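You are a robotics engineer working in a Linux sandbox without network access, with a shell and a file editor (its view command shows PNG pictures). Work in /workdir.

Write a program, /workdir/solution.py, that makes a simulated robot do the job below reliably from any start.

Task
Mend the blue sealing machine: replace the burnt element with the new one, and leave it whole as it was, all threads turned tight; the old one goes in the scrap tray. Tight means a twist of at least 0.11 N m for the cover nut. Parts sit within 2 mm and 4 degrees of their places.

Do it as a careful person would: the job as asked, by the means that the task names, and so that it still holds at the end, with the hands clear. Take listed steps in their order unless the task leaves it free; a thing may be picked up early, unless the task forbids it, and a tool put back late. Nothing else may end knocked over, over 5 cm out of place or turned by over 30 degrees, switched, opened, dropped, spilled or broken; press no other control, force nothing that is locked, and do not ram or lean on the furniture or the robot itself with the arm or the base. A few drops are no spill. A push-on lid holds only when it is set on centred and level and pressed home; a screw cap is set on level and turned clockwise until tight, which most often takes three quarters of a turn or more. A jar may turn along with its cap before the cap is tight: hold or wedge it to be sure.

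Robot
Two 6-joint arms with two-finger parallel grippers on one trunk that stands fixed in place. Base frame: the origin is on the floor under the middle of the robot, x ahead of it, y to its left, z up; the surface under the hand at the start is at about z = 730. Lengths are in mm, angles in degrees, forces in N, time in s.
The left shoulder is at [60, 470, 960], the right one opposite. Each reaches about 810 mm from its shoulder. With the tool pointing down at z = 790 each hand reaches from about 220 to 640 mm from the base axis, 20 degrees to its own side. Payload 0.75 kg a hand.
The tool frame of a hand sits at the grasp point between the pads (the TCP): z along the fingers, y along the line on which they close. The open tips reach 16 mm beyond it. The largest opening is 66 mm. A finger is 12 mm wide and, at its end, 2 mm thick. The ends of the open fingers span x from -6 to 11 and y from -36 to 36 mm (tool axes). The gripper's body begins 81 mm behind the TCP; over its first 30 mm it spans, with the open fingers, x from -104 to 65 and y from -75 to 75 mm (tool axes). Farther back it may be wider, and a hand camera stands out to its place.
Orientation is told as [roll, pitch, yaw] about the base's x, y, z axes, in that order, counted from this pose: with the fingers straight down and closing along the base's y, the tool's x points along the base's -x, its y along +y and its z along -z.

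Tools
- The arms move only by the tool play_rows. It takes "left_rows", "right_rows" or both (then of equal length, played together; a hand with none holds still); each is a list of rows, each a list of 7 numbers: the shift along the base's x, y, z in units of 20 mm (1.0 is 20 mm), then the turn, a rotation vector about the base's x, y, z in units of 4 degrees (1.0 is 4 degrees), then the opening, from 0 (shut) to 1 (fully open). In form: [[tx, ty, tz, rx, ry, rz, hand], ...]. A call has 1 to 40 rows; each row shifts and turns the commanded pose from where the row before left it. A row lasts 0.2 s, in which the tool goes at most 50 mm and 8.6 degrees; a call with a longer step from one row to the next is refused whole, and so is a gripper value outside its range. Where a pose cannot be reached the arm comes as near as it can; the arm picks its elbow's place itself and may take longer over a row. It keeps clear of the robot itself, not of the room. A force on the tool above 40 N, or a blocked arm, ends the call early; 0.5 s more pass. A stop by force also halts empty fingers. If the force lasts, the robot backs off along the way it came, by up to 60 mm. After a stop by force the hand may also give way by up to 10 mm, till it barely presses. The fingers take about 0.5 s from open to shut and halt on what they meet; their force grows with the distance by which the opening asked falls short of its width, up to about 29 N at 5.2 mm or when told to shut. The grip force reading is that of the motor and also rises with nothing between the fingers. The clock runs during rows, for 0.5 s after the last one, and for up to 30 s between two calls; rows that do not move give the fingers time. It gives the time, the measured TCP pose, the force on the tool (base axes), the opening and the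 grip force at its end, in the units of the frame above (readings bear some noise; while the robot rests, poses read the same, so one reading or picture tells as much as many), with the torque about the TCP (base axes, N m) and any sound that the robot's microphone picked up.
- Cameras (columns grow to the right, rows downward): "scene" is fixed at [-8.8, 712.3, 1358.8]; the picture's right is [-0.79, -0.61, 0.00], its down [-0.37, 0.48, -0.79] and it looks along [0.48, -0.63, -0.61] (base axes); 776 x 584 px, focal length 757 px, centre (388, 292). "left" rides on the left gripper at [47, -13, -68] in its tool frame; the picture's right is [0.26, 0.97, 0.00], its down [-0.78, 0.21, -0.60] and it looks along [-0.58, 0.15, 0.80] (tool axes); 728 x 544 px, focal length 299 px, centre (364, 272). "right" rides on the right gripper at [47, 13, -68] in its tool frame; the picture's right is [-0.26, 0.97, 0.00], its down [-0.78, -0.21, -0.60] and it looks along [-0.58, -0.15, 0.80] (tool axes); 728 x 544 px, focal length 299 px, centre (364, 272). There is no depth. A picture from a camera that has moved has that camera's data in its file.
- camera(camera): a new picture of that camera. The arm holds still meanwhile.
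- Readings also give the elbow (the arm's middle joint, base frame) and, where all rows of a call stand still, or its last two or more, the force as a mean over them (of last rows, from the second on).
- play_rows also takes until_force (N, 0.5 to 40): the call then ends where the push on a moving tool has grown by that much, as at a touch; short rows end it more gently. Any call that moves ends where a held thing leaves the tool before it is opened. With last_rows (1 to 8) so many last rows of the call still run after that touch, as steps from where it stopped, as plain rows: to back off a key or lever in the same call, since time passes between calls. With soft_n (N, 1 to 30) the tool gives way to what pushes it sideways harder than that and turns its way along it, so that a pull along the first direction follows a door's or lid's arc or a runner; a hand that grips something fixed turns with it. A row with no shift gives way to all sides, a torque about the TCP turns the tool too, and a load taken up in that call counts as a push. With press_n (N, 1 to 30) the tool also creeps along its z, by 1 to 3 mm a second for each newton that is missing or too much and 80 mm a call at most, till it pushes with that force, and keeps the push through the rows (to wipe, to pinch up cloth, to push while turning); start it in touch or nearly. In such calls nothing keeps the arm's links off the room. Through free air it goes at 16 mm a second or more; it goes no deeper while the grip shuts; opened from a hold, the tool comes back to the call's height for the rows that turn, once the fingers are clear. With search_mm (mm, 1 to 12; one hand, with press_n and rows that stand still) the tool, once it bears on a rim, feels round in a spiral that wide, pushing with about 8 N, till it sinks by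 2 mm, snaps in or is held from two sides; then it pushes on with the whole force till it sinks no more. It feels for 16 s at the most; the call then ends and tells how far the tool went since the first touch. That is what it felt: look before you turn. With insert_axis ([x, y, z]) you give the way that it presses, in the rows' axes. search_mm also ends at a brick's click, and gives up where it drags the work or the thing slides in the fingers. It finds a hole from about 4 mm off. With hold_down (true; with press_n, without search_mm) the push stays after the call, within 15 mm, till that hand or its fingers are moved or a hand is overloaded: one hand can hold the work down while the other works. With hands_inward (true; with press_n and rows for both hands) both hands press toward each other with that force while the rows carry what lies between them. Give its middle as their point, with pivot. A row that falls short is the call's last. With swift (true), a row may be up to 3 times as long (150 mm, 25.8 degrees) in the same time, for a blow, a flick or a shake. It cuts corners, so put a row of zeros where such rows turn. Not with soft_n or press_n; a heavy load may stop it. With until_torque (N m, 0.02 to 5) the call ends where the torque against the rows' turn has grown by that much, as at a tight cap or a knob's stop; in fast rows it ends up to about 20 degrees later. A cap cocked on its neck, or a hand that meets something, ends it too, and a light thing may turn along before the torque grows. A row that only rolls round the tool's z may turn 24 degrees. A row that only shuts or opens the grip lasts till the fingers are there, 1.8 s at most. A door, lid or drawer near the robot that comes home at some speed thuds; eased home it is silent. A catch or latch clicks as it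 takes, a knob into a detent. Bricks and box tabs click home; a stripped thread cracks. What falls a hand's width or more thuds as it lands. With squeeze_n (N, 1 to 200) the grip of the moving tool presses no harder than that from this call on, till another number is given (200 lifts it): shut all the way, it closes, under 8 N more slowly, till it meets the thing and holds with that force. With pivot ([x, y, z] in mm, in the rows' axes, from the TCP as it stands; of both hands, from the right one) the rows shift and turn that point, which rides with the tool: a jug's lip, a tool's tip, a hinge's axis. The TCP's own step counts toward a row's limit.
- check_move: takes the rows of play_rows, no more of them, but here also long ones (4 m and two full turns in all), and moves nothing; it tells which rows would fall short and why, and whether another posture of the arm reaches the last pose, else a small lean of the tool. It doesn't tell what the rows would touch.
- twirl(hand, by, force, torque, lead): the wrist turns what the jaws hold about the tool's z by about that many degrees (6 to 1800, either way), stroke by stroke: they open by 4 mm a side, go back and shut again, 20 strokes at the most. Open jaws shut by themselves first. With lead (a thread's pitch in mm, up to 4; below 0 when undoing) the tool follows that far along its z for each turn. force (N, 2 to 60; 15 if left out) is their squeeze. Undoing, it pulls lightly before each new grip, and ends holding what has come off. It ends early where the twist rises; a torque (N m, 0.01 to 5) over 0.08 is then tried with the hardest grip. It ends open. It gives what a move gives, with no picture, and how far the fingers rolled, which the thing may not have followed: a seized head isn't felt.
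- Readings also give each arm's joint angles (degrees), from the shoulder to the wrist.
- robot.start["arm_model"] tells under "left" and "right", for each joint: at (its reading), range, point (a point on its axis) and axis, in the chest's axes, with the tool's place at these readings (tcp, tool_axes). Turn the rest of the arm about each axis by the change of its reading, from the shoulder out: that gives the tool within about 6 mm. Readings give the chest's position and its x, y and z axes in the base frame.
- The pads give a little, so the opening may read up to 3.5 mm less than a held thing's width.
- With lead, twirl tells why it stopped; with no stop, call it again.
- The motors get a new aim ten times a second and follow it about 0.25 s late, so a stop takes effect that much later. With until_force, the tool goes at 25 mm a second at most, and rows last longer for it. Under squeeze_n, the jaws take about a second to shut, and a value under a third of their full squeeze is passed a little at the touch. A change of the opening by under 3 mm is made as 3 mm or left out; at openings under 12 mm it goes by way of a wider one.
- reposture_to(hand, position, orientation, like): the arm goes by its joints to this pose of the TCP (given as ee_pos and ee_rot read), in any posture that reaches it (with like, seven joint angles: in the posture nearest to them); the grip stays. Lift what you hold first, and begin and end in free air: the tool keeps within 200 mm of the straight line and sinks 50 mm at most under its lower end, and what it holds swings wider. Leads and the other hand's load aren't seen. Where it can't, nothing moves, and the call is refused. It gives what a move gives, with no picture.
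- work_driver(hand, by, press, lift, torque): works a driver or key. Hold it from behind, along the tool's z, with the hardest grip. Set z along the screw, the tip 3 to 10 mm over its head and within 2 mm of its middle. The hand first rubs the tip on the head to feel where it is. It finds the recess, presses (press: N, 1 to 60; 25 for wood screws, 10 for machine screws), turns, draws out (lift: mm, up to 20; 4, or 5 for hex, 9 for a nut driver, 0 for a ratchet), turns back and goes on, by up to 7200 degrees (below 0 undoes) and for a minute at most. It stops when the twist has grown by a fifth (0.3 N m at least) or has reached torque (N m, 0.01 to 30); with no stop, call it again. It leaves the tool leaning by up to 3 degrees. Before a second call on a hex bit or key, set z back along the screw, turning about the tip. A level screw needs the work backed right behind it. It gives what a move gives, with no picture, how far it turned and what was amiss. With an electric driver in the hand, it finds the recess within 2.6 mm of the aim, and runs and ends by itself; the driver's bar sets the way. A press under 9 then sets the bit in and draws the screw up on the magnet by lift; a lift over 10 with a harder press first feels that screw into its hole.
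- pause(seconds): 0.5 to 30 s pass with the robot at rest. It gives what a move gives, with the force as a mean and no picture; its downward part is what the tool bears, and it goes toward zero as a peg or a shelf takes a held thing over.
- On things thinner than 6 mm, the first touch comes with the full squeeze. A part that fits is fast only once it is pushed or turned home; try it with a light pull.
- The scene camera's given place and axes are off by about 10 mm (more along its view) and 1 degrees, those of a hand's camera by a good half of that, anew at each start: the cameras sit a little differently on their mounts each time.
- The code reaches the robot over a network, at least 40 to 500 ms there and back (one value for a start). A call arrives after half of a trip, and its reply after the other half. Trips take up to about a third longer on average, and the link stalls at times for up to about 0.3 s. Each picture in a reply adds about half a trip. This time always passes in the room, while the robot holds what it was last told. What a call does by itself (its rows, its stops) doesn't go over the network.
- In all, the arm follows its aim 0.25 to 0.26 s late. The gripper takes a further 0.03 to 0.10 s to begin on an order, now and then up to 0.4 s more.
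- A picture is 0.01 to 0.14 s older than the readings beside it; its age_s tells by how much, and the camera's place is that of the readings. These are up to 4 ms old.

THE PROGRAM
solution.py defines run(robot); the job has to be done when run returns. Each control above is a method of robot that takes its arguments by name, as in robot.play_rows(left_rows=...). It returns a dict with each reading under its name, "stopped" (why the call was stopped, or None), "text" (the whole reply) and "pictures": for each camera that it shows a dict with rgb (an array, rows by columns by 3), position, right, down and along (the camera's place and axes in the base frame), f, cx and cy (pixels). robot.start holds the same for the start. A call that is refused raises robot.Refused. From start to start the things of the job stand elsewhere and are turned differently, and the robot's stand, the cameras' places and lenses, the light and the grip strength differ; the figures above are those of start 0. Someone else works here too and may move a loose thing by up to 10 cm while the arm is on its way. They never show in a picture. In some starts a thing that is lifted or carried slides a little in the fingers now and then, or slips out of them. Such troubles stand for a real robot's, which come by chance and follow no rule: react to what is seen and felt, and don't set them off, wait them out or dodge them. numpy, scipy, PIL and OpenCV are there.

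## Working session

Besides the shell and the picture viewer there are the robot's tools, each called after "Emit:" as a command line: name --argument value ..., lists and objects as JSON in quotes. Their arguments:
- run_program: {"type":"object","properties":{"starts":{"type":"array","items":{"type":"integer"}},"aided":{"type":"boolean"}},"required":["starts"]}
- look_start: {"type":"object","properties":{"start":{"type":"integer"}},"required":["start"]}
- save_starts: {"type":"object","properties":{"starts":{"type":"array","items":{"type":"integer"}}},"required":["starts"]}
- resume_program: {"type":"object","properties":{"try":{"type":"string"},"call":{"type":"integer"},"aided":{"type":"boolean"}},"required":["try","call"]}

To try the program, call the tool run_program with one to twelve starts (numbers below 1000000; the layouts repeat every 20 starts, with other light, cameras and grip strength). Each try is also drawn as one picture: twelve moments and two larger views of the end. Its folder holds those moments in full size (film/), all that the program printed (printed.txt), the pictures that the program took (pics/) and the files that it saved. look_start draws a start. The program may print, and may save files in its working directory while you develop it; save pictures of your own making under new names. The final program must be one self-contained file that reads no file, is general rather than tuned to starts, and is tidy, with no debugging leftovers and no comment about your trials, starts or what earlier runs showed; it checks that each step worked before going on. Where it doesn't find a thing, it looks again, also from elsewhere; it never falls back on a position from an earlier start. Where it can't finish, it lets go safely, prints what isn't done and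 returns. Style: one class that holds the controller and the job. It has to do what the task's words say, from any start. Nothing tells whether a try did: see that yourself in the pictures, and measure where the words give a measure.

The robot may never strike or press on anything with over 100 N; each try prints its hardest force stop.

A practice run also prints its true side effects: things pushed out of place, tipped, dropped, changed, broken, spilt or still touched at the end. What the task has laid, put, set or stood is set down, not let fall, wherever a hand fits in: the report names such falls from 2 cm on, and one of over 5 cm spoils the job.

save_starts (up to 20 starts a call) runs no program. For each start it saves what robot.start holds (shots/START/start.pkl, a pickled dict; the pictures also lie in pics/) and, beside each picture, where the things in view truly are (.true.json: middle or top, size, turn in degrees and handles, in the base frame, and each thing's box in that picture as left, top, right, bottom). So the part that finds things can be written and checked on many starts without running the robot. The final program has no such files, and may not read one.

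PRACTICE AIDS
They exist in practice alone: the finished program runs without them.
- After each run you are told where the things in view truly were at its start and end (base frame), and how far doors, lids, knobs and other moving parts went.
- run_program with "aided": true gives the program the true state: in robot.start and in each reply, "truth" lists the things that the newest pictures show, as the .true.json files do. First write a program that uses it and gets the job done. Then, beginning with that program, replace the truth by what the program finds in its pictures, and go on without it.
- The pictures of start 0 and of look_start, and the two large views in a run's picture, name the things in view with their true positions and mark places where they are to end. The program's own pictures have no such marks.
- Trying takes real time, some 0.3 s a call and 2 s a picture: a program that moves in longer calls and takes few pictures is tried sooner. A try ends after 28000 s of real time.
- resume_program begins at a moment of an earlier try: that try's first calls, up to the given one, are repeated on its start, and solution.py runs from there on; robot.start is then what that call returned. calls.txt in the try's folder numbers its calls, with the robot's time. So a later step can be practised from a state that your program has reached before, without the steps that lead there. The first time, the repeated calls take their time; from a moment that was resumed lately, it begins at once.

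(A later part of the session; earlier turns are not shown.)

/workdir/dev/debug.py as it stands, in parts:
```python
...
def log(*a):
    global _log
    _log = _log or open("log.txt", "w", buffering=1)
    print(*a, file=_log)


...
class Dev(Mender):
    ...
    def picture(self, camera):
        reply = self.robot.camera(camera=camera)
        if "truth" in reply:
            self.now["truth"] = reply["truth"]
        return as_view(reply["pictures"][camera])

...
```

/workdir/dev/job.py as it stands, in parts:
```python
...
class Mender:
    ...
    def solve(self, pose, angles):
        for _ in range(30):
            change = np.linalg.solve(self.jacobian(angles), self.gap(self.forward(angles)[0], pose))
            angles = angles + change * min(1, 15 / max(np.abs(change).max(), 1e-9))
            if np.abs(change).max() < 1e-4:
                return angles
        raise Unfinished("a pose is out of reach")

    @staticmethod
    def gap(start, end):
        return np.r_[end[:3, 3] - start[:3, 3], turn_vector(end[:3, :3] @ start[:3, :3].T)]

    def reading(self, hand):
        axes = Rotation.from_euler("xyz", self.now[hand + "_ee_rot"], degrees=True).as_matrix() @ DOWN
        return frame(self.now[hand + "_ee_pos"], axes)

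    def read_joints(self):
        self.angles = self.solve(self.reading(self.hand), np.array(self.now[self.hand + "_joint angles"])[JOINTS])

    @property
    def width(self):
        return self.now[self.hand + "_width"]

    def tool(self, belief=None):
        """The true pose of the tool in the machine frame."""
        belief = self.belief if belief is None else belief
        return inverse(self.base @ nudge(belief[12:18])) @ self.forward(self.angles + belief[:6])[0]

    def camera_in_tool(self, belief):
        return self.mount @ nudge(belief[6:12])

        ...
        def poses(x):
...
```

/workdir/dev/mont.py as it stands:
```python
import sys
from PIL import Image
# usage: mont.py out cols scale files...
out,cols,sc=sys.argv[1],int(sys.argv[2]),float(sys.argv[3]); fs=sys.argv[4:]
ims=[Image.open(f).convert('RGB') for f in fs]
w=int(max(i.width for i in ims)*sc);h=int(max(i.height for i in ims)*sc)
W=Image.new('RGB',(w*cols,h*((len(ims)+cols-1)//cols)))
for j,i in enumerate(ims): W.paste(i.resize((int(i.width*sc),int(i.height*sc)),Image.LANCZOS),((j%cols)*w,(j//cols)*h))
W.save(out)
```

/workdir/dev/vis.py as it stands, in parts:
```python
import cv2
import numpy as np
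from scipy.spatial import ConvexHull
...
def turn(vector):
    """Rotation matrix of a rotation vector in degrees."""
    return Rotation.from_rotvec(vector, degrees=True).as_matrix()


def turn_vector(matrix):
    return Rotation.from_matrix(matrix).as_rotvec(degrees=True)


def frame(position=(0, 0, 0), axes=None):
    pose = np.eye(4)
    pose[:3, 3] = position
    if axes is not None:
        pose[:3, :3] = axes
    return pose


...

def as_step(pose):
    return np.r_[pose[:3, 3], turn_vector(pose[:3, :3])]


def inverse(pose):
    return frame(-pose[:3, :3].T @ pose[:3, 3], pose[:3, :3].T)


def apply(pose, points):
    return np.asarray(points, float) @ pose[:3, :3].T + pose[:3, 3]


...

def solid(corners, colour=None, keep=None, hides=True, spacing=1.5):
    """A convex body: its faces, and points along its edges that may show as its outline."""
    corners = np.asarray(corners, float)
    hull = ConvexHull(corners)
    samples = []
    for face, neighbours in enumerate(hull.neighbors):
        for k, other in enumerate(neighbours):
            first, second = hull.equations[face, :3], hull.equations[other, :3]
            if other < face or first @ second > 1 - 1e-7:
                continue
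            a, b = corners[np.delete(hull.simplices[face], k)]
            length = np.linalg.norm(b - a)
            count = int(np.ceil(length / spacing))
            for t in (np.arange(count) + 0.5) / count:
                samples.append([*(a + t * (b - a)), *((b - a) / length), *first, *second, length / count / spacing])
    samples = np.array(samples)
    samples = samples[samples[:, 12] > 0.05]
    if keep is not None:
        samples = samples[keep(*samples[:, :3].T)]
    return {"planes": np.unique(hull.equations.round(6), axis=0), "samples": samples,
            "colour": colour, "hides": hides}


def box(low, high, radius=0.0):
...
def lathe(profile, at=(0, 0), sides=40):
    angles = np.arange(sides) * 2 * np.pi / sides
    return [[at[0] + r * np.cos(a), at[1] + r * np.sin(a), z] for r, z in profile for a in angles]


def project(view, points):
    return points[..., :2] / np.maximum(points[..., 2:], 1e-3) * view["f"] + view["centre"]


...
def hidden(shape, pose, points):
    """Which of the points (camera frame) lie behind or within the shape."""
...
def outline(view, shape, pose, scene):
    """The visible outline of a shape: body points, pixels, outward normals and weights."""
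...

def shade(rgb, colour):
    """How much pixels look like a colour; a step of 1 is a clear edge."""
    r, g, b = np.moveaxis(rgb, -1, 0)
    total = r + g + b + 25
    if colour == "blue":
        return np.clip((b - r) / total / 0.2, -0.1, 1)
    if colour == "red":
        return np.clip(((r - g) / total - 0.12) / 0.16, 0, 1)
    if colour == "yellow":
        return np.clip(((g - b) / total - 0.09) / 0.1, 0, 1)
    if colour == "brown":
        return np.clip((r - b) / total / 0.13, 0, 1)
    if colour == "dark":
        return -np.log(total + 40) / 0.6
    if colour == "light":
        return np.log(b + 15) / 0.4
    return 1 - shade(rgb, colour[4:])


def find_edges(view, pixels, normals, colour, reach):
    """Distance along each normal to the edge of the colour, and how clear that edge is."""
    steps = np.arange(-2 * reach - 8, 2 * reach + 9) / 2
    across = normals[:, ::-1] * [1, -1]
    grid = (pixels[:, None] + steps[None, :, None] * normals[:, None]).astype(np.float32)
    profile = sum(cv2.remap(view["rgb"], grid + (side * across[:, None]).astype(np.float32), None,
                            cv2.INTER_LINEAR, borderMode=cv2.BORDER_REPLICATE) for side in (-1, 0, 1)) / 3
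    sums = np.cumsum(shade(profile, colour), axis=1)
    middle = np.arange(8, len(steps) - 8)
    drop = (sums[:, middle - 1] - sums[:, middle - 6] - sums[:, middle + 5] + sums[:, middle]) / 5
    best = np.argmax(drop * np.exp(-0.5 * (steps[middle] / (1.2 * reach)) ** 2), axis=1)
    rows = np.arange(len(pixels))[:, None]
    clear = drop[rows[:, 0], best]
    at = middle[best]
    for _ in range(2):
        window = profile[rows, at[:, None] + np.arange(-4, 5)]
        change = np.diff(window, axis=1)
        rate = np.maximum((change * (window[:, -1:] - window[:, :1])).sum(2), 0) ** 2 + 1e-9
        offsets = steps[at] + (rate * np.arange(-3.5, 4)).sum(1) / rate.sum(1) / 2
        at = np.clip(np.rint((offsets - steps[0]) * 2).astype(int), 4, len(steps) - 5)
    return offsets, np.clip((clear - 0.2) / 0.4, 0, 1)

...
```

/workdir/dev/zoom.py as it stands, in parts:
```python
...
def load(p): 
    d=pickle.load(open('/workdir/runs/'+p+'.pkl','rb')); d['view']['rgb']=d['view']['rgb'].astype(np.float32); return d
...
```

View /tmp/a.png

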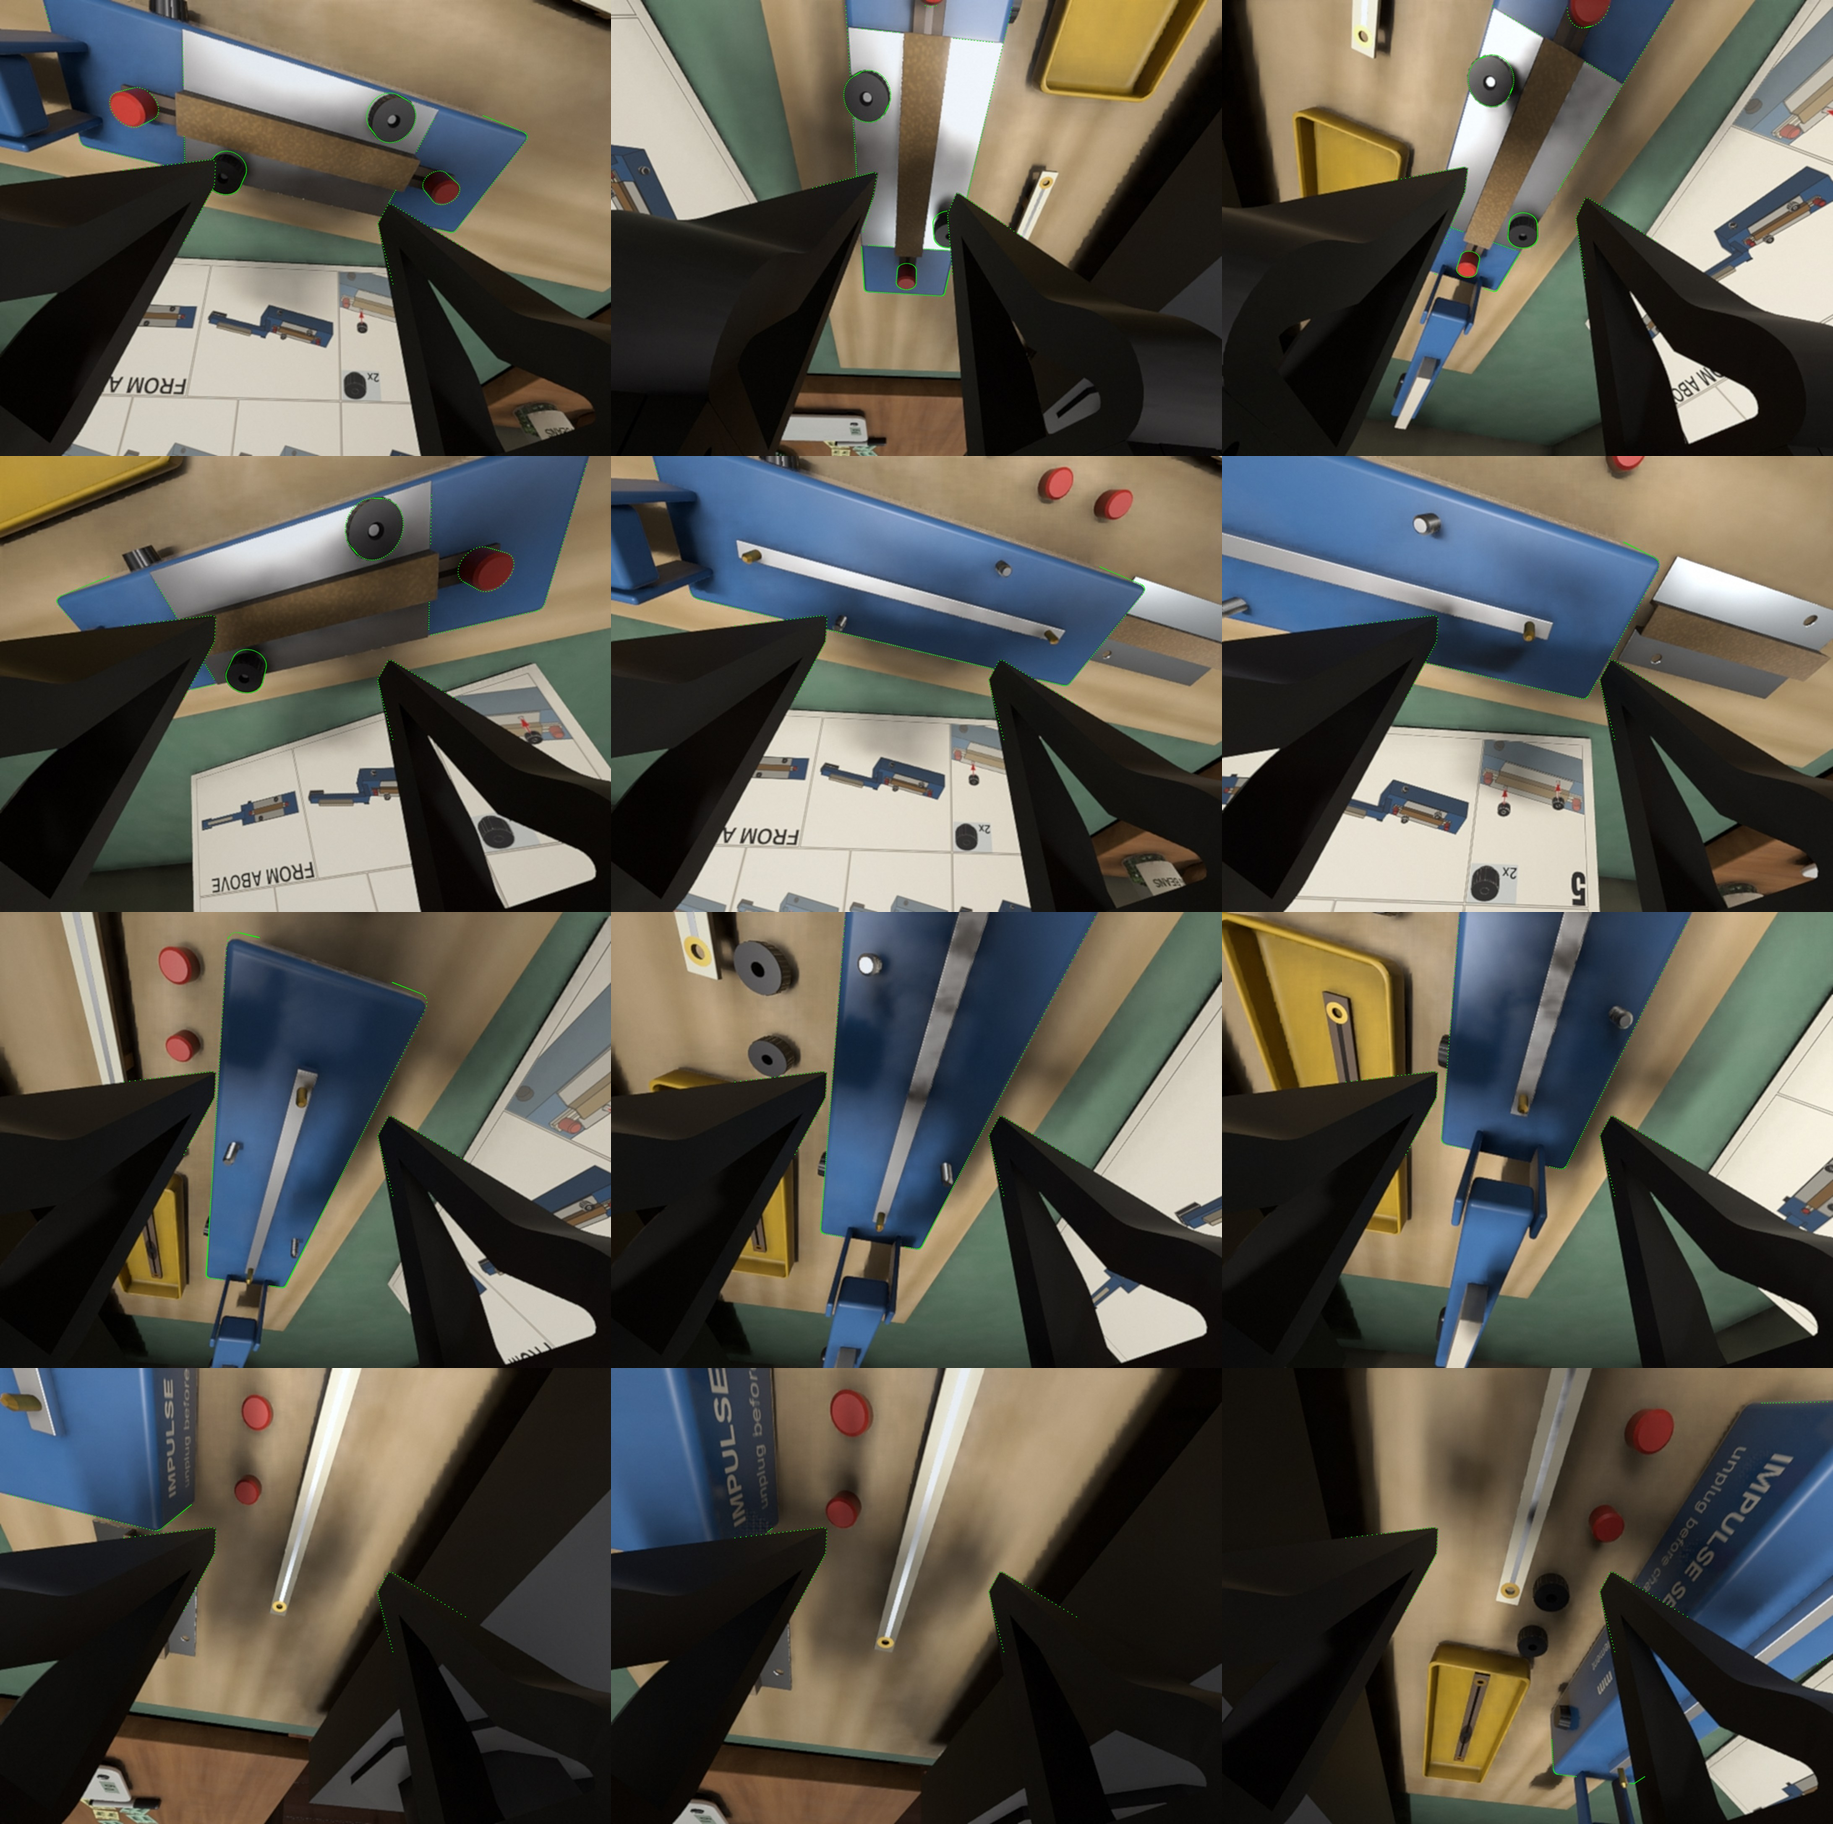

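```bash
cd /workdir; ls shots/0/pics; python3 dev/mont.py /tmp/a.png 5 0.42 $(for i in $(seq 0 19); do echo shots/$i/pics/000_scene.png; done)
```

```text
000_left.json
000_left.png
000_left.true.json
000_right.json
000_right.png
000_right.true.json
000_scene.json
000_scene.png
000_scene.true.json
```

View /tmp/a.png

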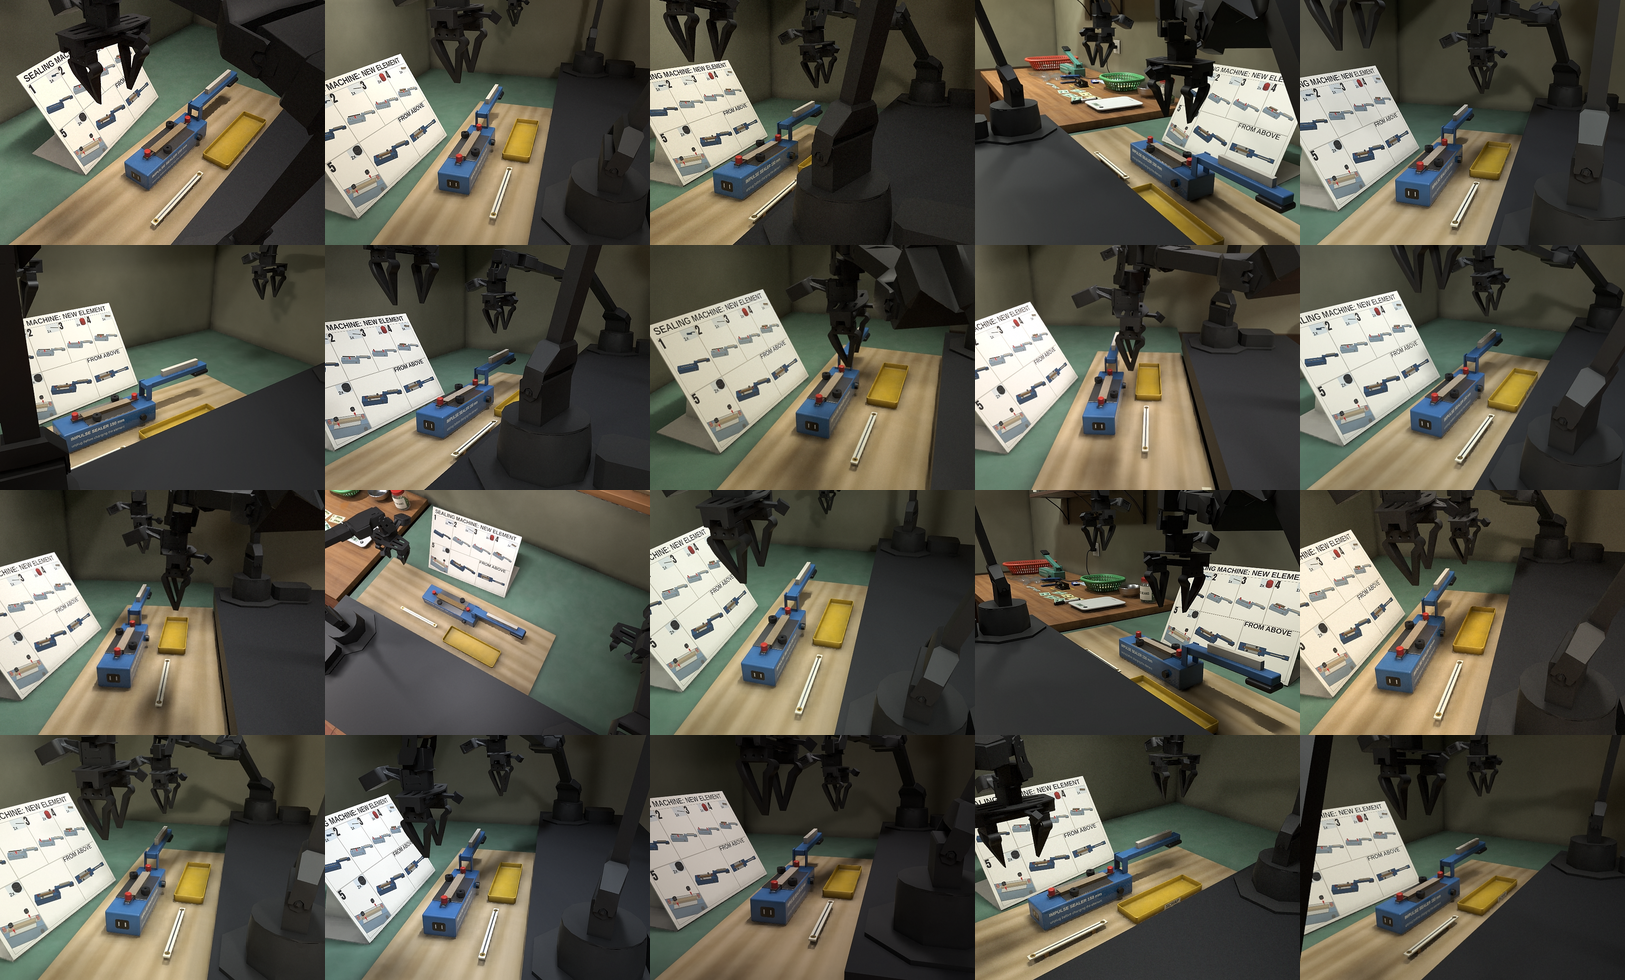

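```bash
mkdir -p /workdir/dev/old && cd /workdir/dev && cp *.py old/ && cat > /tmp/col.py <<'E'
import sys; sys.path.insert(0,'/workdir/dev/old')
exec(open('/workdir/dev/zoom.py').read())
np.set_printoptions(precision=2,suppress=True,linewidth=220)
def col(d,P):
    T=d['placed'][0]; px=project(d['view'],apply(T,np.array(P,float)))
    ok=(px>2).all(1)&(px<d['view']['size']-3).all(1)
    if not ok.any(): return None
    v=d['view']['rgb'][px[ok,1].round().astype(int),px[ok,0].round().astype(int)]
    return np.median(v,0)
def g(x,ys,z): return [(x+dx,y,z) for y in ys for dx in (-.7,0,.7)]
S=dict(board=g(-60,range(-30,100,5),0),board2=g(70,range(-60,60,5),0),blue=g(-25,range(80,120,3),57),plate=g(-25,range(-60,20,3),59),plate2=g(25,range(0,60,3),59),ridge=g(0,range(-40,40,3),70),
 nut=g(-35,range(39,46),75),cap=g(0,range(85,92),82),tray=g(-110,range(-120,-60,3),4),new=g(-119.5,range(50,150,3),18))
for s in (0,3,7,8,12,16):
  for k in (1,2,6):
    d=load(f'009_start{s}/look{k:03d}'); out=[]
    for n,P in S.items():
        c=col(d,P)
        out.append(n+':'+('-' if c is None else '%d,%d,%d'%tuple(c)))
    print(s,k,' '.join(out))
E
python3 /tmp/col.py; cd /workdir; python3 dev/mont.py /tmp/a.png 3 0.42 runs/009_start{0,3,7,8,12,16}/look001.jpg
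```

```text
0 1 board:179,156,118 board2:82,70,54 blue:83,110,150 plate:255,255,255 plate2:110,107,105 ridge:131,103,69 nut:96,95,94 cap:145,54,49 tray:- new:-
0 2 board:163,141,107 board2:54,48,41 blue:65,86,117 plate:215,215,216 plate2:52,47,43 ridge:116,90,59 nut:70,69,69 cap:104,37,32 tray:- new:-
0 6 board:160,139,107 board2:56,53,49 blue:59,78,106 plate:189,187,187 plate2:60,56,53 ridge:67,53,34 nut:73,71,71 cap:101,33,29 tray:- new:-
3 1 board:166,146,112 board2:101,87,65 blue:79,105,142 plate:211,211,216 plate2:80,76,74 ridge:121,97,64 nut:71,71,73 cap:154,56,49 tray:- new:236,229,210
3 2 board:172,151,116 board2:69,62,55 blue:87,112,146 plate:216,217,222 plate2:71,66,62 ridge:126,101,67 nut:76,76,77 cap:152,54,49 tray:- new:-
3 6 board:171,150,116 board2:70,66,61 blue:78,101,134 plate:182,180,185 plate2:73,68,64 ridge:94,74,48 nut:72,72,73 cap:145,50,43 tray:- new:-
7 1 board:209,185,137 board2:116,100,74 blue:116,161,209 plate:255,255,255 plate2:205,204,196 ridge:133,107,68 nut:124,123,117 cap:255,101,85 tray:225,189,89 new:-
7 2 board:210,185,136 board2:110,99,84 blue:113,159,207 plate:225,226,218 plate2:113,110,103 ridge:115,92,59 nut:109,108,104 cap:255,90,76 tray:- new:-
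7 6 board:225,198,147 board2:139,128,113 blue:- plate:194,193,187 plate2:183,182,174 ridge:127,102,66 nut:159,158,152 cap:255,105,89 tray:223,184,73 new:-
8 1 board:159,141,111 board2:87,75,57 blue:84,114,156 plate:238,236,239 plate2:120,119,118 ridge:110,88,58 nut:80,79,79 cap:204,74,67 tray:- new:-
8 2 board:168,147,114 board2:91,82,69 blue:92,129,174 plate:162,161,160 plate2:82,77,72 ridge:103,80,52 nut:85,85,86 cap:217,76,65 tray:177,145,59 new:-
8 6 board:168,147,113 board2:121,107,85 blue:- plate:140,139,138 plate2:95,92,89 ridge:102,80,52 nut:106,106,106 cap:213,75,66 tray:180,147,60 new:-
12 1 board:160,142,105 board2:106,93,70 blue:91,119,149 plate:245,241,236 plate2:139,140,133 ridge:127,103,68 nut:97,97,95 cap:159,68,61 tray:- new:-
12 2 board:163,145,108 board2:69,65,60 blue:83,102,126 plate:219,217,214 plate2:68,65,59 ridge:99,80,52 nut:73,75,72 cap:141,54,48 tray:- new:-
12 6 board:185,165,131 board2:73,69,63 blue:87,105,128 plate:173,175,170 plate2:69,66,59 ridge:81,66,42 nut:56,57,55 cap:148,53,45 tray:- new:-
16 1 board:173,165,133 board2:99,93,76 blue:84,121,170 plate:255,255,255 plate2:112,119,126 ridge:127,111,79 nut:91,100,106 cap:148,62,60 tray:- new:244,254,241
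16 2 board:158,150,121 board2:73,70,58 blue:69,97,135 plate:215,231,237 plate2:55,57,56 ridge:107,93,66 nut:66,72,77 cap:109,45,44 tray:- new:-
16 6 board:176,167,136 board2:58,61,60 blue:71,102,144 plate:189,204,215 plate2:56,56,55 ridge:74,64,44 nut:72,79,83 cap:116,45,42 tray:201,180,83 new:-
```

View /tmp/a.png

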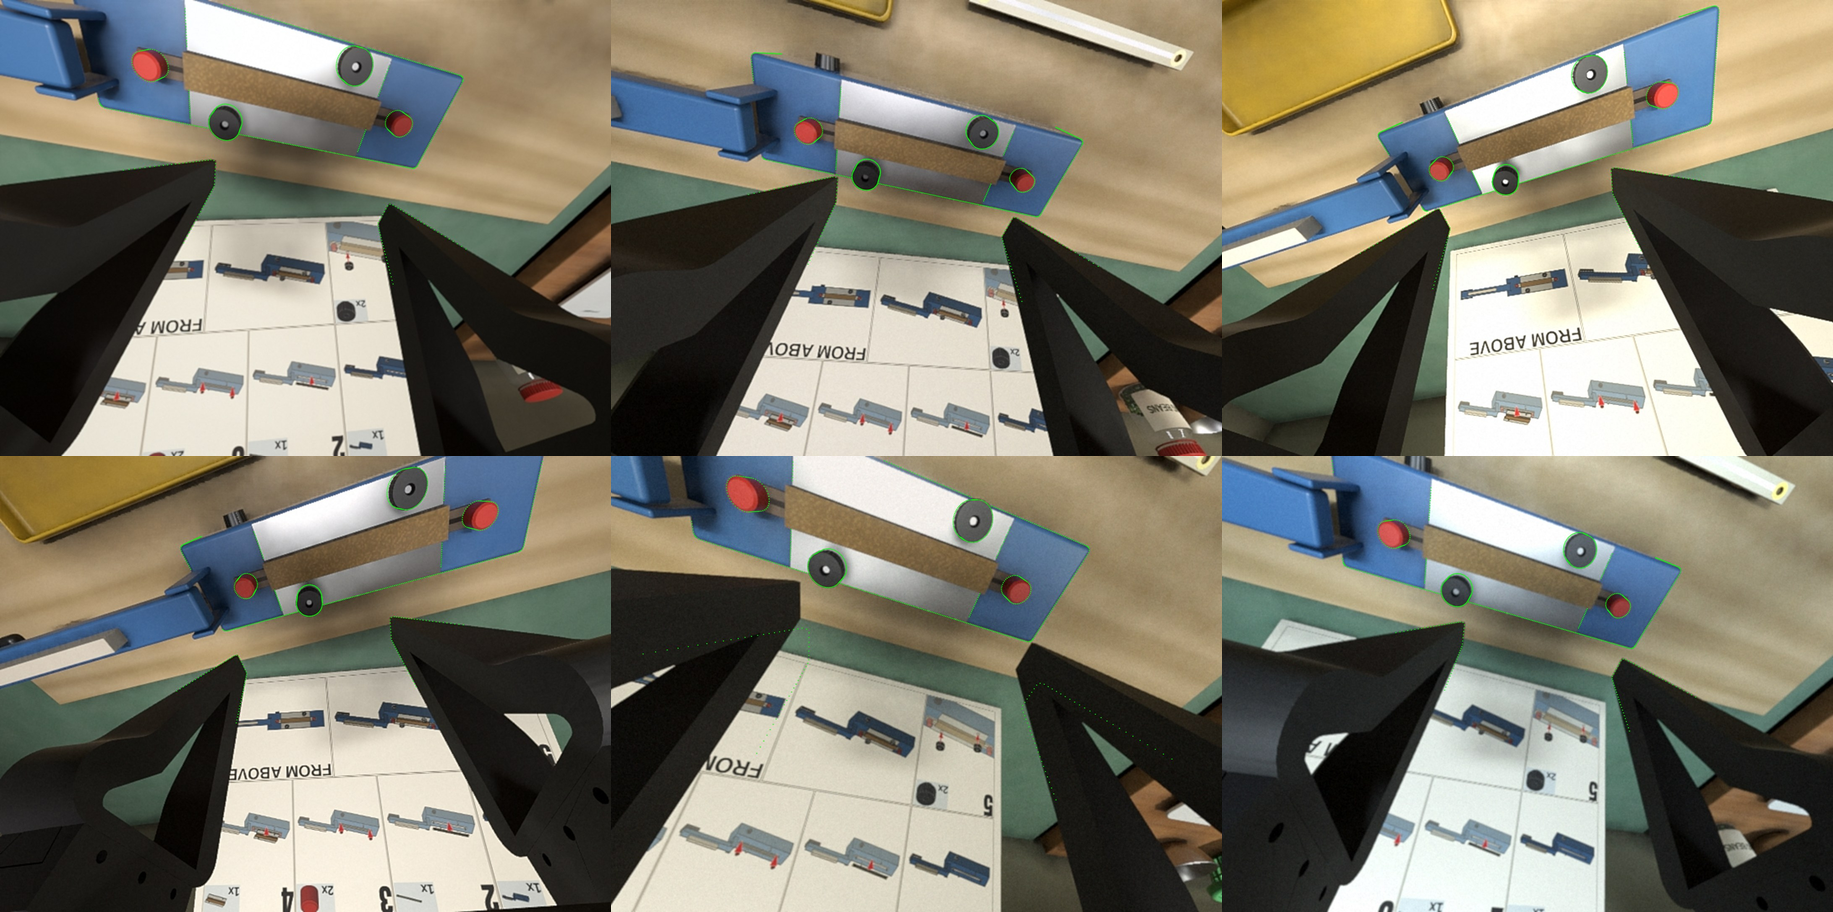

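```bash
cd /workdir/dev && python3 - <<'E'
import re
s=open('old/vis.py').read()
head=s[:s.index('def shade(')]
head=head.replace('import cv2\n','import itertools\n\nimport cv2\n')
head=head.replace('''def as_step(pose):
    return np.r_[pose[:3, 3], turn_vector(pose[:3, :3])]
''','''def gap(start, end):
    """The shift and the turn that lead from one pose to another."""
    return np.r_[end[:3, 3] - start[:3, 3], turn_vector(end[:3, :3] @ start[:3, :3].T)]


def between(start, end, share):
    step = gap(start, end) * share
    return frame(start[:3, 3] + step[:3], turn(step[3:]) @ start[:3, :3])


def flat(position, yaw=0.0):
    return frame(position, turn((0, 0, yaw)))


def yaw_of(pose):
    return np.degrees(np.arctan2(-pose[0, 1], pose[1, 1]))


def raised(pose, height):
    return frame((0, 0, height)) @ pose
''')
head=head.replace('''def solid(corners, colour=None, keep=None, hides=True, spacing=1.5):
    """A convex body: its faces, and points along its edges that may show as its outline."""''','''def solid(corners, colour=None, keep=None, hides=True, under=(), spacing=1.5):
    """A convex shape: its faces, and points along its edges that may show as its outline.

    The outline is an edge of the colour, where keep(x, y, z) holds and no part named in under covers it.
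    """''')
head=head.replace('''"colour": colour, "hides": hides}''','''"colour": colour, "hides": hides, "under": under}''')
tail='''def shade(rgb, colour):
    """How much pixels look like a colour; a step of 1 is a clear edge."""
    if colour.startswith("not "):
        return 1 - shade(rgb, colour[4:])
    r, g, b = np.moveaxis(rgb, -1, 0)
    total = r + g + b + 25
    if colour == "dark":
        return -np.log(np.maximum(r, b) + 15) / 0.55
    if colour == "wood":
        return np.minimum(shade(rgb, "brown") * 2, 1) * shade(rgb, "not yellow") * shade(rgb, "not red")
    return np.clip({"blue": (b - r) / total / 0.17,
                    "red": ((r - g) / total - 0.12) / 0.16,
                    "yellow": ((g - b) / total - 0.11) / 0.07,
                    "brown": ((r - b) / total - 0.03) / 0.1,
                    "grey": (0.11 - np.abs(r - b) / total) / 0.07}[colour], 0, 1)


def pixels_at(image, pixels):
    return cv2.remap(image, pixels.clip(-9, 9999).astype(np.float32), None, cv2.INTER_LINEAR,
                     borderMode=cv2.BORDER_REPLICATE)


def find_edges(view, pixels, normals, colour, reach):
    """Distance along each normal to the edge of the colour, and how clear that edge is."""
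    steps = np.arange(-2 * reach - 8, 2 * reach + 9) / 2
    across = normals[:, None, ::-1] * [1, -1]
    grid = pixels[:, None] + steps[None, :, None] * normals[:, None]
    profile = sum(pixels_at(view["rgb"], grid + side * across) for side in (-1, 0, 1)) / 3
    sums = np.cumsum(shade(profile, colour), axis=1)
    middle = np.arange(8, len(steps) - 8)
    drop = (sums[:, middle - 1] - sums[:, middle - 6] - sums[:, middle + 5] + sums[:, middle]) / 5
    best = np.argmax(drop * np.exp(-0.5 * (steps[middle] / (1.2 * reach)) ** 2), axis=1)
    rows = np.arange(len(pixels))[:, None]
    clear = drop[rows[:, 0], best]
    at = middle[best]
    for _ in range(2):
        window = profile[rows, at[:, None] + np.arange(-4, 5)]
        change = np.diff(window, axis=1)
        rate = np.maximum((change * (window[:, -1:] - window[:, :1])).sum(2), 0) ** 2 + 1e-9
        offsets = steps[at] + (rate * np.arange(-3.5, 4)).sum(1) / rate.sum(1) / 2
        at = np.clip(np.rint((offsets - steps[0]) * 2).astype(int), 4, len(steps) - 5)
    return offsets, np.clip((clear - 0.2) / 0.4, 0, 1)


def best_step(view, shapes, scene, pivot, doubt):
    """The step of a frame, on a grid as wide as the doubt, that lays the shapes in it best on edges."""
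    pitches = np.maximum(np.array(doubt) / 4, 1.0)
    counts = (2.5 * np.array(doubt) / pitches).astype(int)
    steps = np.array(list(itertools.product(*(range(-n, n + 1) for n in counts)))) * pitches
    turns, score = turn(steps[:, 3:]), np.full(len(steps), 1e-3)
    for shape, pose in shapes:
        points, _, normals, weights = (values[::3] for values in outline(view, shape, pose, scene))
        if len(points):
            moved = apply(inverse(pivot) @ pose, points) @ turns.transpose(0, 2, 1) + steps[:, None, :3]
            pixels = project(view, apply(pivot, moved))
            inner, outer = (shade(pixels_at(view["soft"], pixels + side * normals), shape["colour"])
                            for side in (-3, 3))
            score += np.clip(inner - outer, 0, 1) @ weights
    return steps[np.argmax(score * np.exp(-0.01 * ((steps / np.maximum(doubt, 0.1)) ** 2).sum(1)))]


def fit(view, bodies, poses, start, covariance, reaches):
    """Lays the outlines of bodies on the edges of a picture.

    poses(x) gives each body's pose in the camera frame; x is expected at zero with this covariance.
    Returns x, its new covariance, and for each body the length of outline expected and found.
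    """
    x, known = start, np.linalg.inv(covariance)
    for reach in reaches:
        placed = poses(x)
        moved = [poses(x + step) for step in 1e-3 * np.eye(len(x))]
        scene = [(shape, pose) for body, pose in zip(bodies, placed) for shape in body]
        edges = []
        for index, body in enumerate(bodies):
            for shape in (shape for shape in body if shape["colour"]):
                points, pixels, normals, lengths = outline(view, shape, placed[index], scene)
                if len(points):
                    gaps, clear = find_edges(view, pixels, normals, shape["colour"], reach)
                    shifts = np.array([project(view, apply(other[index], points)) - pixels for other in moved])
                    slopes = (shifts * normals).sum(2).T / 1e-3
                    edges.append((gaps, slopes, lengths, lengths * clear, np.full(len(gaps), index)))
        if not edges:
            return start, covariance, np.zeros((len(bodies), 2))
        gaps, slopes, lengths, weights, owners = map(np.concatenate, zip(*edges))
        step, scale = np.zeros(len(x)), max(0.7, reach / 4)
        for _ in range(8):
            trust = weights / (1 + ((gaps - slopes @ step) / scale) ** 2) ** 1.5 / scale
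            information = known + slopes.T @ (slopes * trust[:, None])
            step = np.linalg.solve(information, slopes.T @ (trust * gaps) - known @ x)
        x = x + step
    found = weights * (np.abs(gaps - slopes @ step) < 1.3)
    return x, np.linalg.inv(information), np.c_[np.bincount(owners, lengths, len(bodies)),
                                                np.bincount(owners, found, len(bodies))]


def grid_around(centre, radius, cell):
    line = np.arange(-(radius // cell), radius // cell + 1) * cell
    return np.stack(np.meshgrid(centre[0] + line, centre[1] + line, indexing="ij"), axis=-1)


def match_marks(view, camera, marks, places, height, yaws, screens=()):
    """How well a picture shows a thing's marks of colour at each yaw and each place of a square grid.

    A mark is a colour and level points in the thing's frame. What the screens hide counts as not shown.
    """
    cell, size = places[1, 0, 0] - places[0, 0, 0], len(places)
    margin = int(max(np.linalg.norm(np.array(points)[:, :2], axis=1).max() for _, points in marks) / cell) + 2
    wide = grid_around(places[size // 2, size // 2], (size // 2 + margin + 0.5) * cell, cell)
    scores = np.ones((len(yaws), size, size), np.float32)
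    for colour, points in marks:
        spots = apply(inverse(camera), np.dstack([wide, np.full(wide.shape[:2], height + points[0][2])]))
        pixels = project(view, spots)
        shown = (spots[..., 2] > 10) & (pixels > 0).all(-1) & (pixels < view["size"] - 1).all(-1)
        for shape, pose in screens:
            shown[shown] = ~hidden(shape, pose, spots[shown])
        plan = shade(pixels_at(view["soft"], pixels), colour) * shown
        for score, yaw in zip(scores, yaws):
            corners = np.rint(apply(flat((0, 0, 0), yaw), points)[:, :2] / cell).astype(int) + margin
            share = sum(plan[i:i + size, j:j + size] for i, j in corners) / len(points)
            score *= (0.05 + 0.95 * share) ** (1 / len(marks))
    return scores


def dots(xs, ys, z):
    return [(x, y, z) for x in xs for y in ys]


def rim(x, y, z):
    """Points round a rectangle, as many on its ends as on its sides."""
    shares = np.linspace(-0.85, 0.85, 7)
    return dots((-x, x), shares * y, z) + dots(shares * x, (-y, y), z)
'''
open('vis.py','w').write(head+tail)
E
cat > model.py <<'E'


# The sealer's frame lies on the work board under the middle of its body, y away from the hinge, z up.
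# A part's frame lies in the middle of its underside, y along its length.
BOARD_Z = 740.0
DECK, PLATE, BED, STRIP = 57.0, 59.0, 63.0, 67.0
RIDGE_TOP, STUD_TOP, POST_TOP = 70.0, 71.5, 75.0
THREAD, PITCH = 6.3, 1.0
STUDS = [(-28.0, 42.0), (28.0, -42.0)]
POSTS = [(0.0, 88.0), (0.0, -88.0)]
NUTS, CAPS, ELEMENTS = ("nut 0", "nut 1"), ("cap 0", "cap 1"), ("old", "new")
HOMES = {**{nut: frame((*stud, PLATE)) for nut, stud in zip(NUTS, STUDS)},
         **{cap: frame((*post, STRIP)) for cap, post in zip(CAPS, POSTS)},
         "cover": frame((0, 0, DECK)), "old": frame((0, 0, BED)), "new": frame((0, 0, BED))}

BODY = box((-40, -135, 0), (40, 135, DECK), 4)
EYELETS = [solid(lathe([(radius, 3.9), (radius, 4)], post, 24), colour, hides=False, under=CAPS, spacing=1)
           for post in POSTS for radius, colour in ((5.75, "yellow"),)]
TIP = 16.0
FINGER_END = np.array([(-2.15, 0.26, TIP), (7.75, 0.26, TIP), (8.15, 1.5, TIP), (-2.15, 1.5, TIP),
                       (-5.45, 0.26, -14), (10.25, 0.26, -14), (14.45, 13.75, -14), (-5.45, 13.75, -14)])
FINGER_ROOT = np.array([*FINGER_END[4:], (-11, 0.26, -60), (15, 0.26, -60), (27, 36, -45), (-11, 36, -45)])
FINGERS = {"finger 0": -1, "finger 1": 1}
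SHAPES = {
    "sealer": [
        solid(BODY, "blue", lambda x, y, z: (z > 8) & (abs(y) > 75)),
        solid(BODY, "blue", lambda x, y, z: (z > 8) & (abs(y) <= 75), hides=False, under=("cover",)),
        solid(box((-21, -137, DECK), (21, -115, 109))),
        solid(box((-16, -385, 86), (16, -115, 110))),
        solid(box((-51, -102, 18), (-40, -78, 42))),
        solid(box((-4.3, -98, BED - 1), (4.3, 98, BED)), "not blue", under=ELEMENTS),
        *(solid(lathe([(2.4, BED), (2.4, 72), (1.3, POST_TOP)], post, 20), "brown", lambda x, y, z: z > BED + 1,
                under=ELEMENTS, spacing=1) for post in POSTS),
        *(solid(lathe([(3, DECK), (3, STUD_TOP - 0.7), (2.3, STUD_TOP)], stud, 20), "not blue",
                lambda x, y, z: z > DECK + 3, under=("cover",), spacing=1) for stud in STUDS)],
    "nut": [solid(lathe([(10.3, 0), (11.35, 1.5), (11.45, 14.5), (11, 16)]), "dark")],
    "cap": [solid(lathe([(7.65, 0), (7.97, 13.7), (7.1, 15)]), "red")],
    "cover": [
        solid(box((-38, -70, 0), (38, 70, 2)), "grey", lambda x, y, z: (abs(x) > 13) & (abs(x) < 35)),
        solid(box((-38, -70, 0), (38, 70, 2)), "grey", lambda x, y, z: abs(x) > 37, hides=False, under=("cover",)),
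        solid(box((-11, -70, 2), (11, 70, RIDGE_TOP - DECK)), "brown", lambda x, y, z: (z > 12.9) & (abs(y) < 69)),
        *(solid(lathe([(3.8, 0.9), (3.8, 1.1)], stud, 24), "not grey", hides=False, under=("cover",), spacing=1)
          for stud in STUDS)],
    "old": [solid(box((-7, -98, 0), (7, 98, 4)), "dark", under=("old",)), *EYELETS],
    "new": [solid(box((-7, -98, 0), (7, 98, 4)), "grey"), *EYELETS],
    "tray": [solid([p for x in (-30, 30) for y in (-115, 115) for p in lathe([(10, 0), (10, 22)], (x, y), 16)],
                   "yellow", lambda x, y, z: z > 21, hides=False)],
    **{finger: [solid(FINGER_END * (1, side, 1), "dark", lambda x, y, z: (z > -13.9) & ((x > 0) | (abs(y) < 0.3))),
                solid(FINGER_ROOT * (1, side, 1))] for finger, side in FINGERS.items()},
}
MARKS = {
    "whole sealer": [("blue", dots((-30, -18, 18, 30), (-105, -85, 80, 95, 110, 125), DECK)),
                     ("blue", dots((-12, 12), (-135, -150, -165, -180), 100)),
                     ("not blue", dots((-20, 0, 20), (-50, -25, 0, 25, 50), 65) + dots((0,), (230, 260), 65)),
                     ("red", dots((0,), (-88, 88), 78))],
    "sealer": [("blue", dots((-34, -20, 20, 34), (-108, -90, 80, 104, 128), DECK)), ("not blue", rim(50, 145, DECK))],
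    "nut": [("grey", lathe([(7, 16)], sides=12)), ("not grey", lathe([(21, 16)], sides=16))],
    "cap": [("red", lathe([(4, 15)], sides=8)), ("not red", lathe([(17, 15)], sides=16))],
    "cover": [("grey", dots((-33, -18, 18, 33), range(-64, 65, 16), 2)), ("not grey", rim(45, 77, 2)),
              ("brown", dots((-6, 6), range(-64, 65, 16), 13))],
    "old": [("not wood", dots((-3, 3), range(-75, 76, 15), 4)), ("not grey", rim(13, 105, 4)),
            ("yellow", dots((-4, 4), (-88, 88), 4))],
    "new": [("grey", dots((-3, 3), range(-75, 76, 15), 4)), ("not grey", rim(13, 105, 4)),
            ("yellow", dots((-4, 4), (-88, 88), 4))],
    "tray": [("yellow", rim(32, 117, 20)), ("not yellow", rim(50, 135, 20))],
}
WOOD = np.array([168.0, 148.0, 112.0])

# For each kind of part: the grasp point in its frame, its width and the opening to come with.
GRIPS = {"nut": ((0, 0, 22), 22.5, 32), "cap": ((0, 0, 19), 16, 27), "cover": ((0, 0, 21), 22, 34),
         "old": ((0, 0, 13.5), 14, 26), "new": ((0, 48, 13.5), 14, 26)}
TRAVEL_Z = 145.0
REACH = (260.0, 560.0)

# The arm: which of the seven readings are joints, and per joint its dead band (degrees),
# the lead that bears the arm's weight (degrees) and its stiffness (N m a radian).
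DOWN = np.diag([-1.0, 1.0, -1.0])
JOINTS = [0, 1, 3, 4, 5, 6]
FRICTION = np.array([0.22, 0.65, 0.35, 0.25, 0.12, 0.42])
SAG = np.array([0.0, -0.68, -0.5, 0.0, 0.0, 0.0])
STIFFNESS = np.array([43.0, 265.0, 250.0, 10.0, 37.0, 10.4])
WRIST = np.eye(6)[5]
STILL = np.zeros(6)


def kind(name):
    return name if name in SHAPES else name.split()[0]


def upright(position, yaw=0.0):
    """Pose of the tool pointing straight down."""
    return flat(position, yaw) @ frame(axes=DOWN)
E
python3 - <<'E'
import pickle
d=pickle.load(open('/workdir/shots/7/start.pkl','rb'))
print(d.keys()); import pprint; pprint.pprint(d['arm_model'],width=200,compact=True)
E
cat /workdir/shots/7/pics/000_scene.true.json | head -c 2500
```

```text
dict_keys(['stopped', 'text', 't', 'left_ee_pos', 'left_ee_rot', 'left_contact_force', 'left_moment', 'left_width', 'left_gripper_force', 'left_joint angles', 'left_elbow', 'right_ee_pos', 'right_ee_rot', 'right_contact_force', 'right_moment', 'right_width', 'right_gripper_force', 'right_joint angles', 'right_elbow', 'chest position', 'chest axes', 'pictures', 'arm_model'])
{'left': {'at': [58.57, 55.14, 0.0, 19.98, 0.05, 107.04, 58.21],
          'axis': [[0.0, 0.0, -1.0], [0.8532, 0.5215, 0.0], [0.0, 0.0, 0.0], [0.8532, 0.5215, 0.0], [-0.504, 0.8246, -0.2568], [0.8533, 0.5213, -0.0008], [0.0203, -0.0317, 0.9993]],
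          'point': [[60.0, 470.0, -48.1], [60.0, 470.0, 0.0], [60.0, 470.0, 0.0], [206.1, 230.9, 122.6], [306.9, 66.0, 174.0], [357.3, -16.5, 199.6], [355.2, -13.1, 95.0]],
          'range': [[-175.0, 175.0], [-104.0, 70.0], [0.0, 0.0], [2.0, 178.0], [-175.0, 175.0], [-105.0, 126.0], [-175.0, 175.0]],
          'slides': [False, False, False, False, False, False, False],
          'tcp': [353.4, -10.1, 0.0],
          'tool_axes': [[-0.9998, 0.0053, 0.0197], [0.0059, 0.9995, 0.0316], [-0.0195, 0.0317, -0.9993]]},
 'right': {'at': [24.34, -12.78, 0.0, 104.86, -0.01, 88.93, 24.22],
           'axis': [[0.0, 0.0, 1.0], [-0.4122, 0.9111, 0.0], [0.0, 0.0, 0.0], [-0.4122, 0.9111, 0.0], [0.9105, 0.4119, -0.0363], [-0.4122, 0.9111, -0.0001], [-0.0161, -0.0074, -0.9998]],
           'point': [[60.0, -470.0, -48.0], [60.0, -470.0, 0.0], [60.0, -470.0, 0.0], [52.4, -473.4, 305.7], [234.5, -391.0, 298.5], [325.6, -349.9, 294.8], [323.9, -350.6, 190.1]],
           'range': [[-175.0, 175.0], [-104.0, 70.0], [0.0, 0.0], [2.0, 178.0], [-175.0, 175.0], [-105.0, 126.0], [-175.0, 175.0]],
           'slides': [False, False, False, False, False, False, False],
           'tcp': [322.5, -351.3, 95.1],
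           'tool_axes': [[-0.9999, -0.0013, 0.0153], [-0.0014, 1.0, -0.0074], [-0.0153, -0.0074, -0.9999]]}}
{"time_s": 0.0, "things": [{"name": "new element", "centre": [315.0, -50.0, 756.0], "size": [196.0, 14.0, 4.0], "yaw": -90.0, "tilt": 0, "foot_top_z": [754.0, 758.0], "box": [478, 398, 543, 524]}, {"name": "non-stick cover", "centre": [430.0, -160.0, 803.0], "size": [140.0, 76.0, 13.0], "yaw": -90.0, "tilt": 0, "foot_top_z": [797.0, 810.0], "box": [374, 303, 485, 379]}, {"name": "terminal cap", "centre": [430.0, -72.0, 815.0], "size": [16.0, 16.0, 15.0], "yaw": -90.0, "tilt": 0, "foot_top_z": [807.0, 822.0], "box": [395, 355, 412, 376]}, {"name": "terminal cap", "centre": [430.0, -248.0, 815.0], "size": [16.0, 16.0, 15.0], "yaw": -90.0, "tilt": 0, "foot_top_z": [807.0, 822.0], "box": [450, 286, 464, 303]}, {"name": "cover nut", "centre": [402.0, -118.0, 807.0], "size": [22.0, 22.0, 16.0], "yaw": -90.0, "tilt": 0, "foot_top_z": [799.0, 815.0], "box": [435, 343, 458, 366]}, {"name": "cover nut", "centre": [458.0, -202.0, 807.0], "size": [22.0, 22.0, 16.0], "yaw": -90.0, "tilt": 0, "foot_top_z": [799.0, 815.0], "box": [410, 302, 431, 322]}, {"name": "burnt element", "centre": [430.0, -160.0, 805.0], "size": [196.0, 14.0, 4.0], "yaw": -90.0, "tilt": 0, "foot_top_z": [803.0, 807.0], "box": [393, 298, 465, 382]}, {"name": "scrap tray", "top": [310.0, -330.0, 744.0], "size": [240.0, 70.0], "yaw": -90.0}, {"name": "sealing machine arm", "centre": [430.0, -412.0, 843.0], "moves": "turns", "axis": [1.0, 0.0, 0.0], "pivot": [430.0, -286.0, 838.0], "now": 178.0, "shut_open": [0.0, 178.0], "box": [454, 196, 526, 271]}, {"name": "blue sealing machine", "centre": [426.0, -160.0, 794.0], "size": [270.0, 89.0, 108.0], "yaw": -90.0, "tilt": 0, "foot_top_z": [740.0, 848.0], "box": [347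, 263, 500, 462]}, {"name": "sealer repair work board", "centre": [355.0, -180.0, 742.0], "size": [900.0, 360.0, 24.0], "yaw": -90.0, "tilt": 0, "foot_top_z": [730.0, 754.0], "box": [159, 238, 697, 584]}, {"name": "scrap tray", "centre": [310.0, -330.0, 751.0], "size": [250.0, 80.0, 22.0], "yaw": -90.0, "tilt": 0, "foot_top_z": [740.0, 762.0], "box": [516, 280, 618, 391]}, {"name": "sealer repair leaflet", "centre": [673.0, -128.0, 863.0], "size": [420.0, 193.0, 265.0], "yaw": -95.0, "tilt": 0, "foot_top_z": [730.0, 995.0], "box": [0, 106, 379, 500]}]}
```

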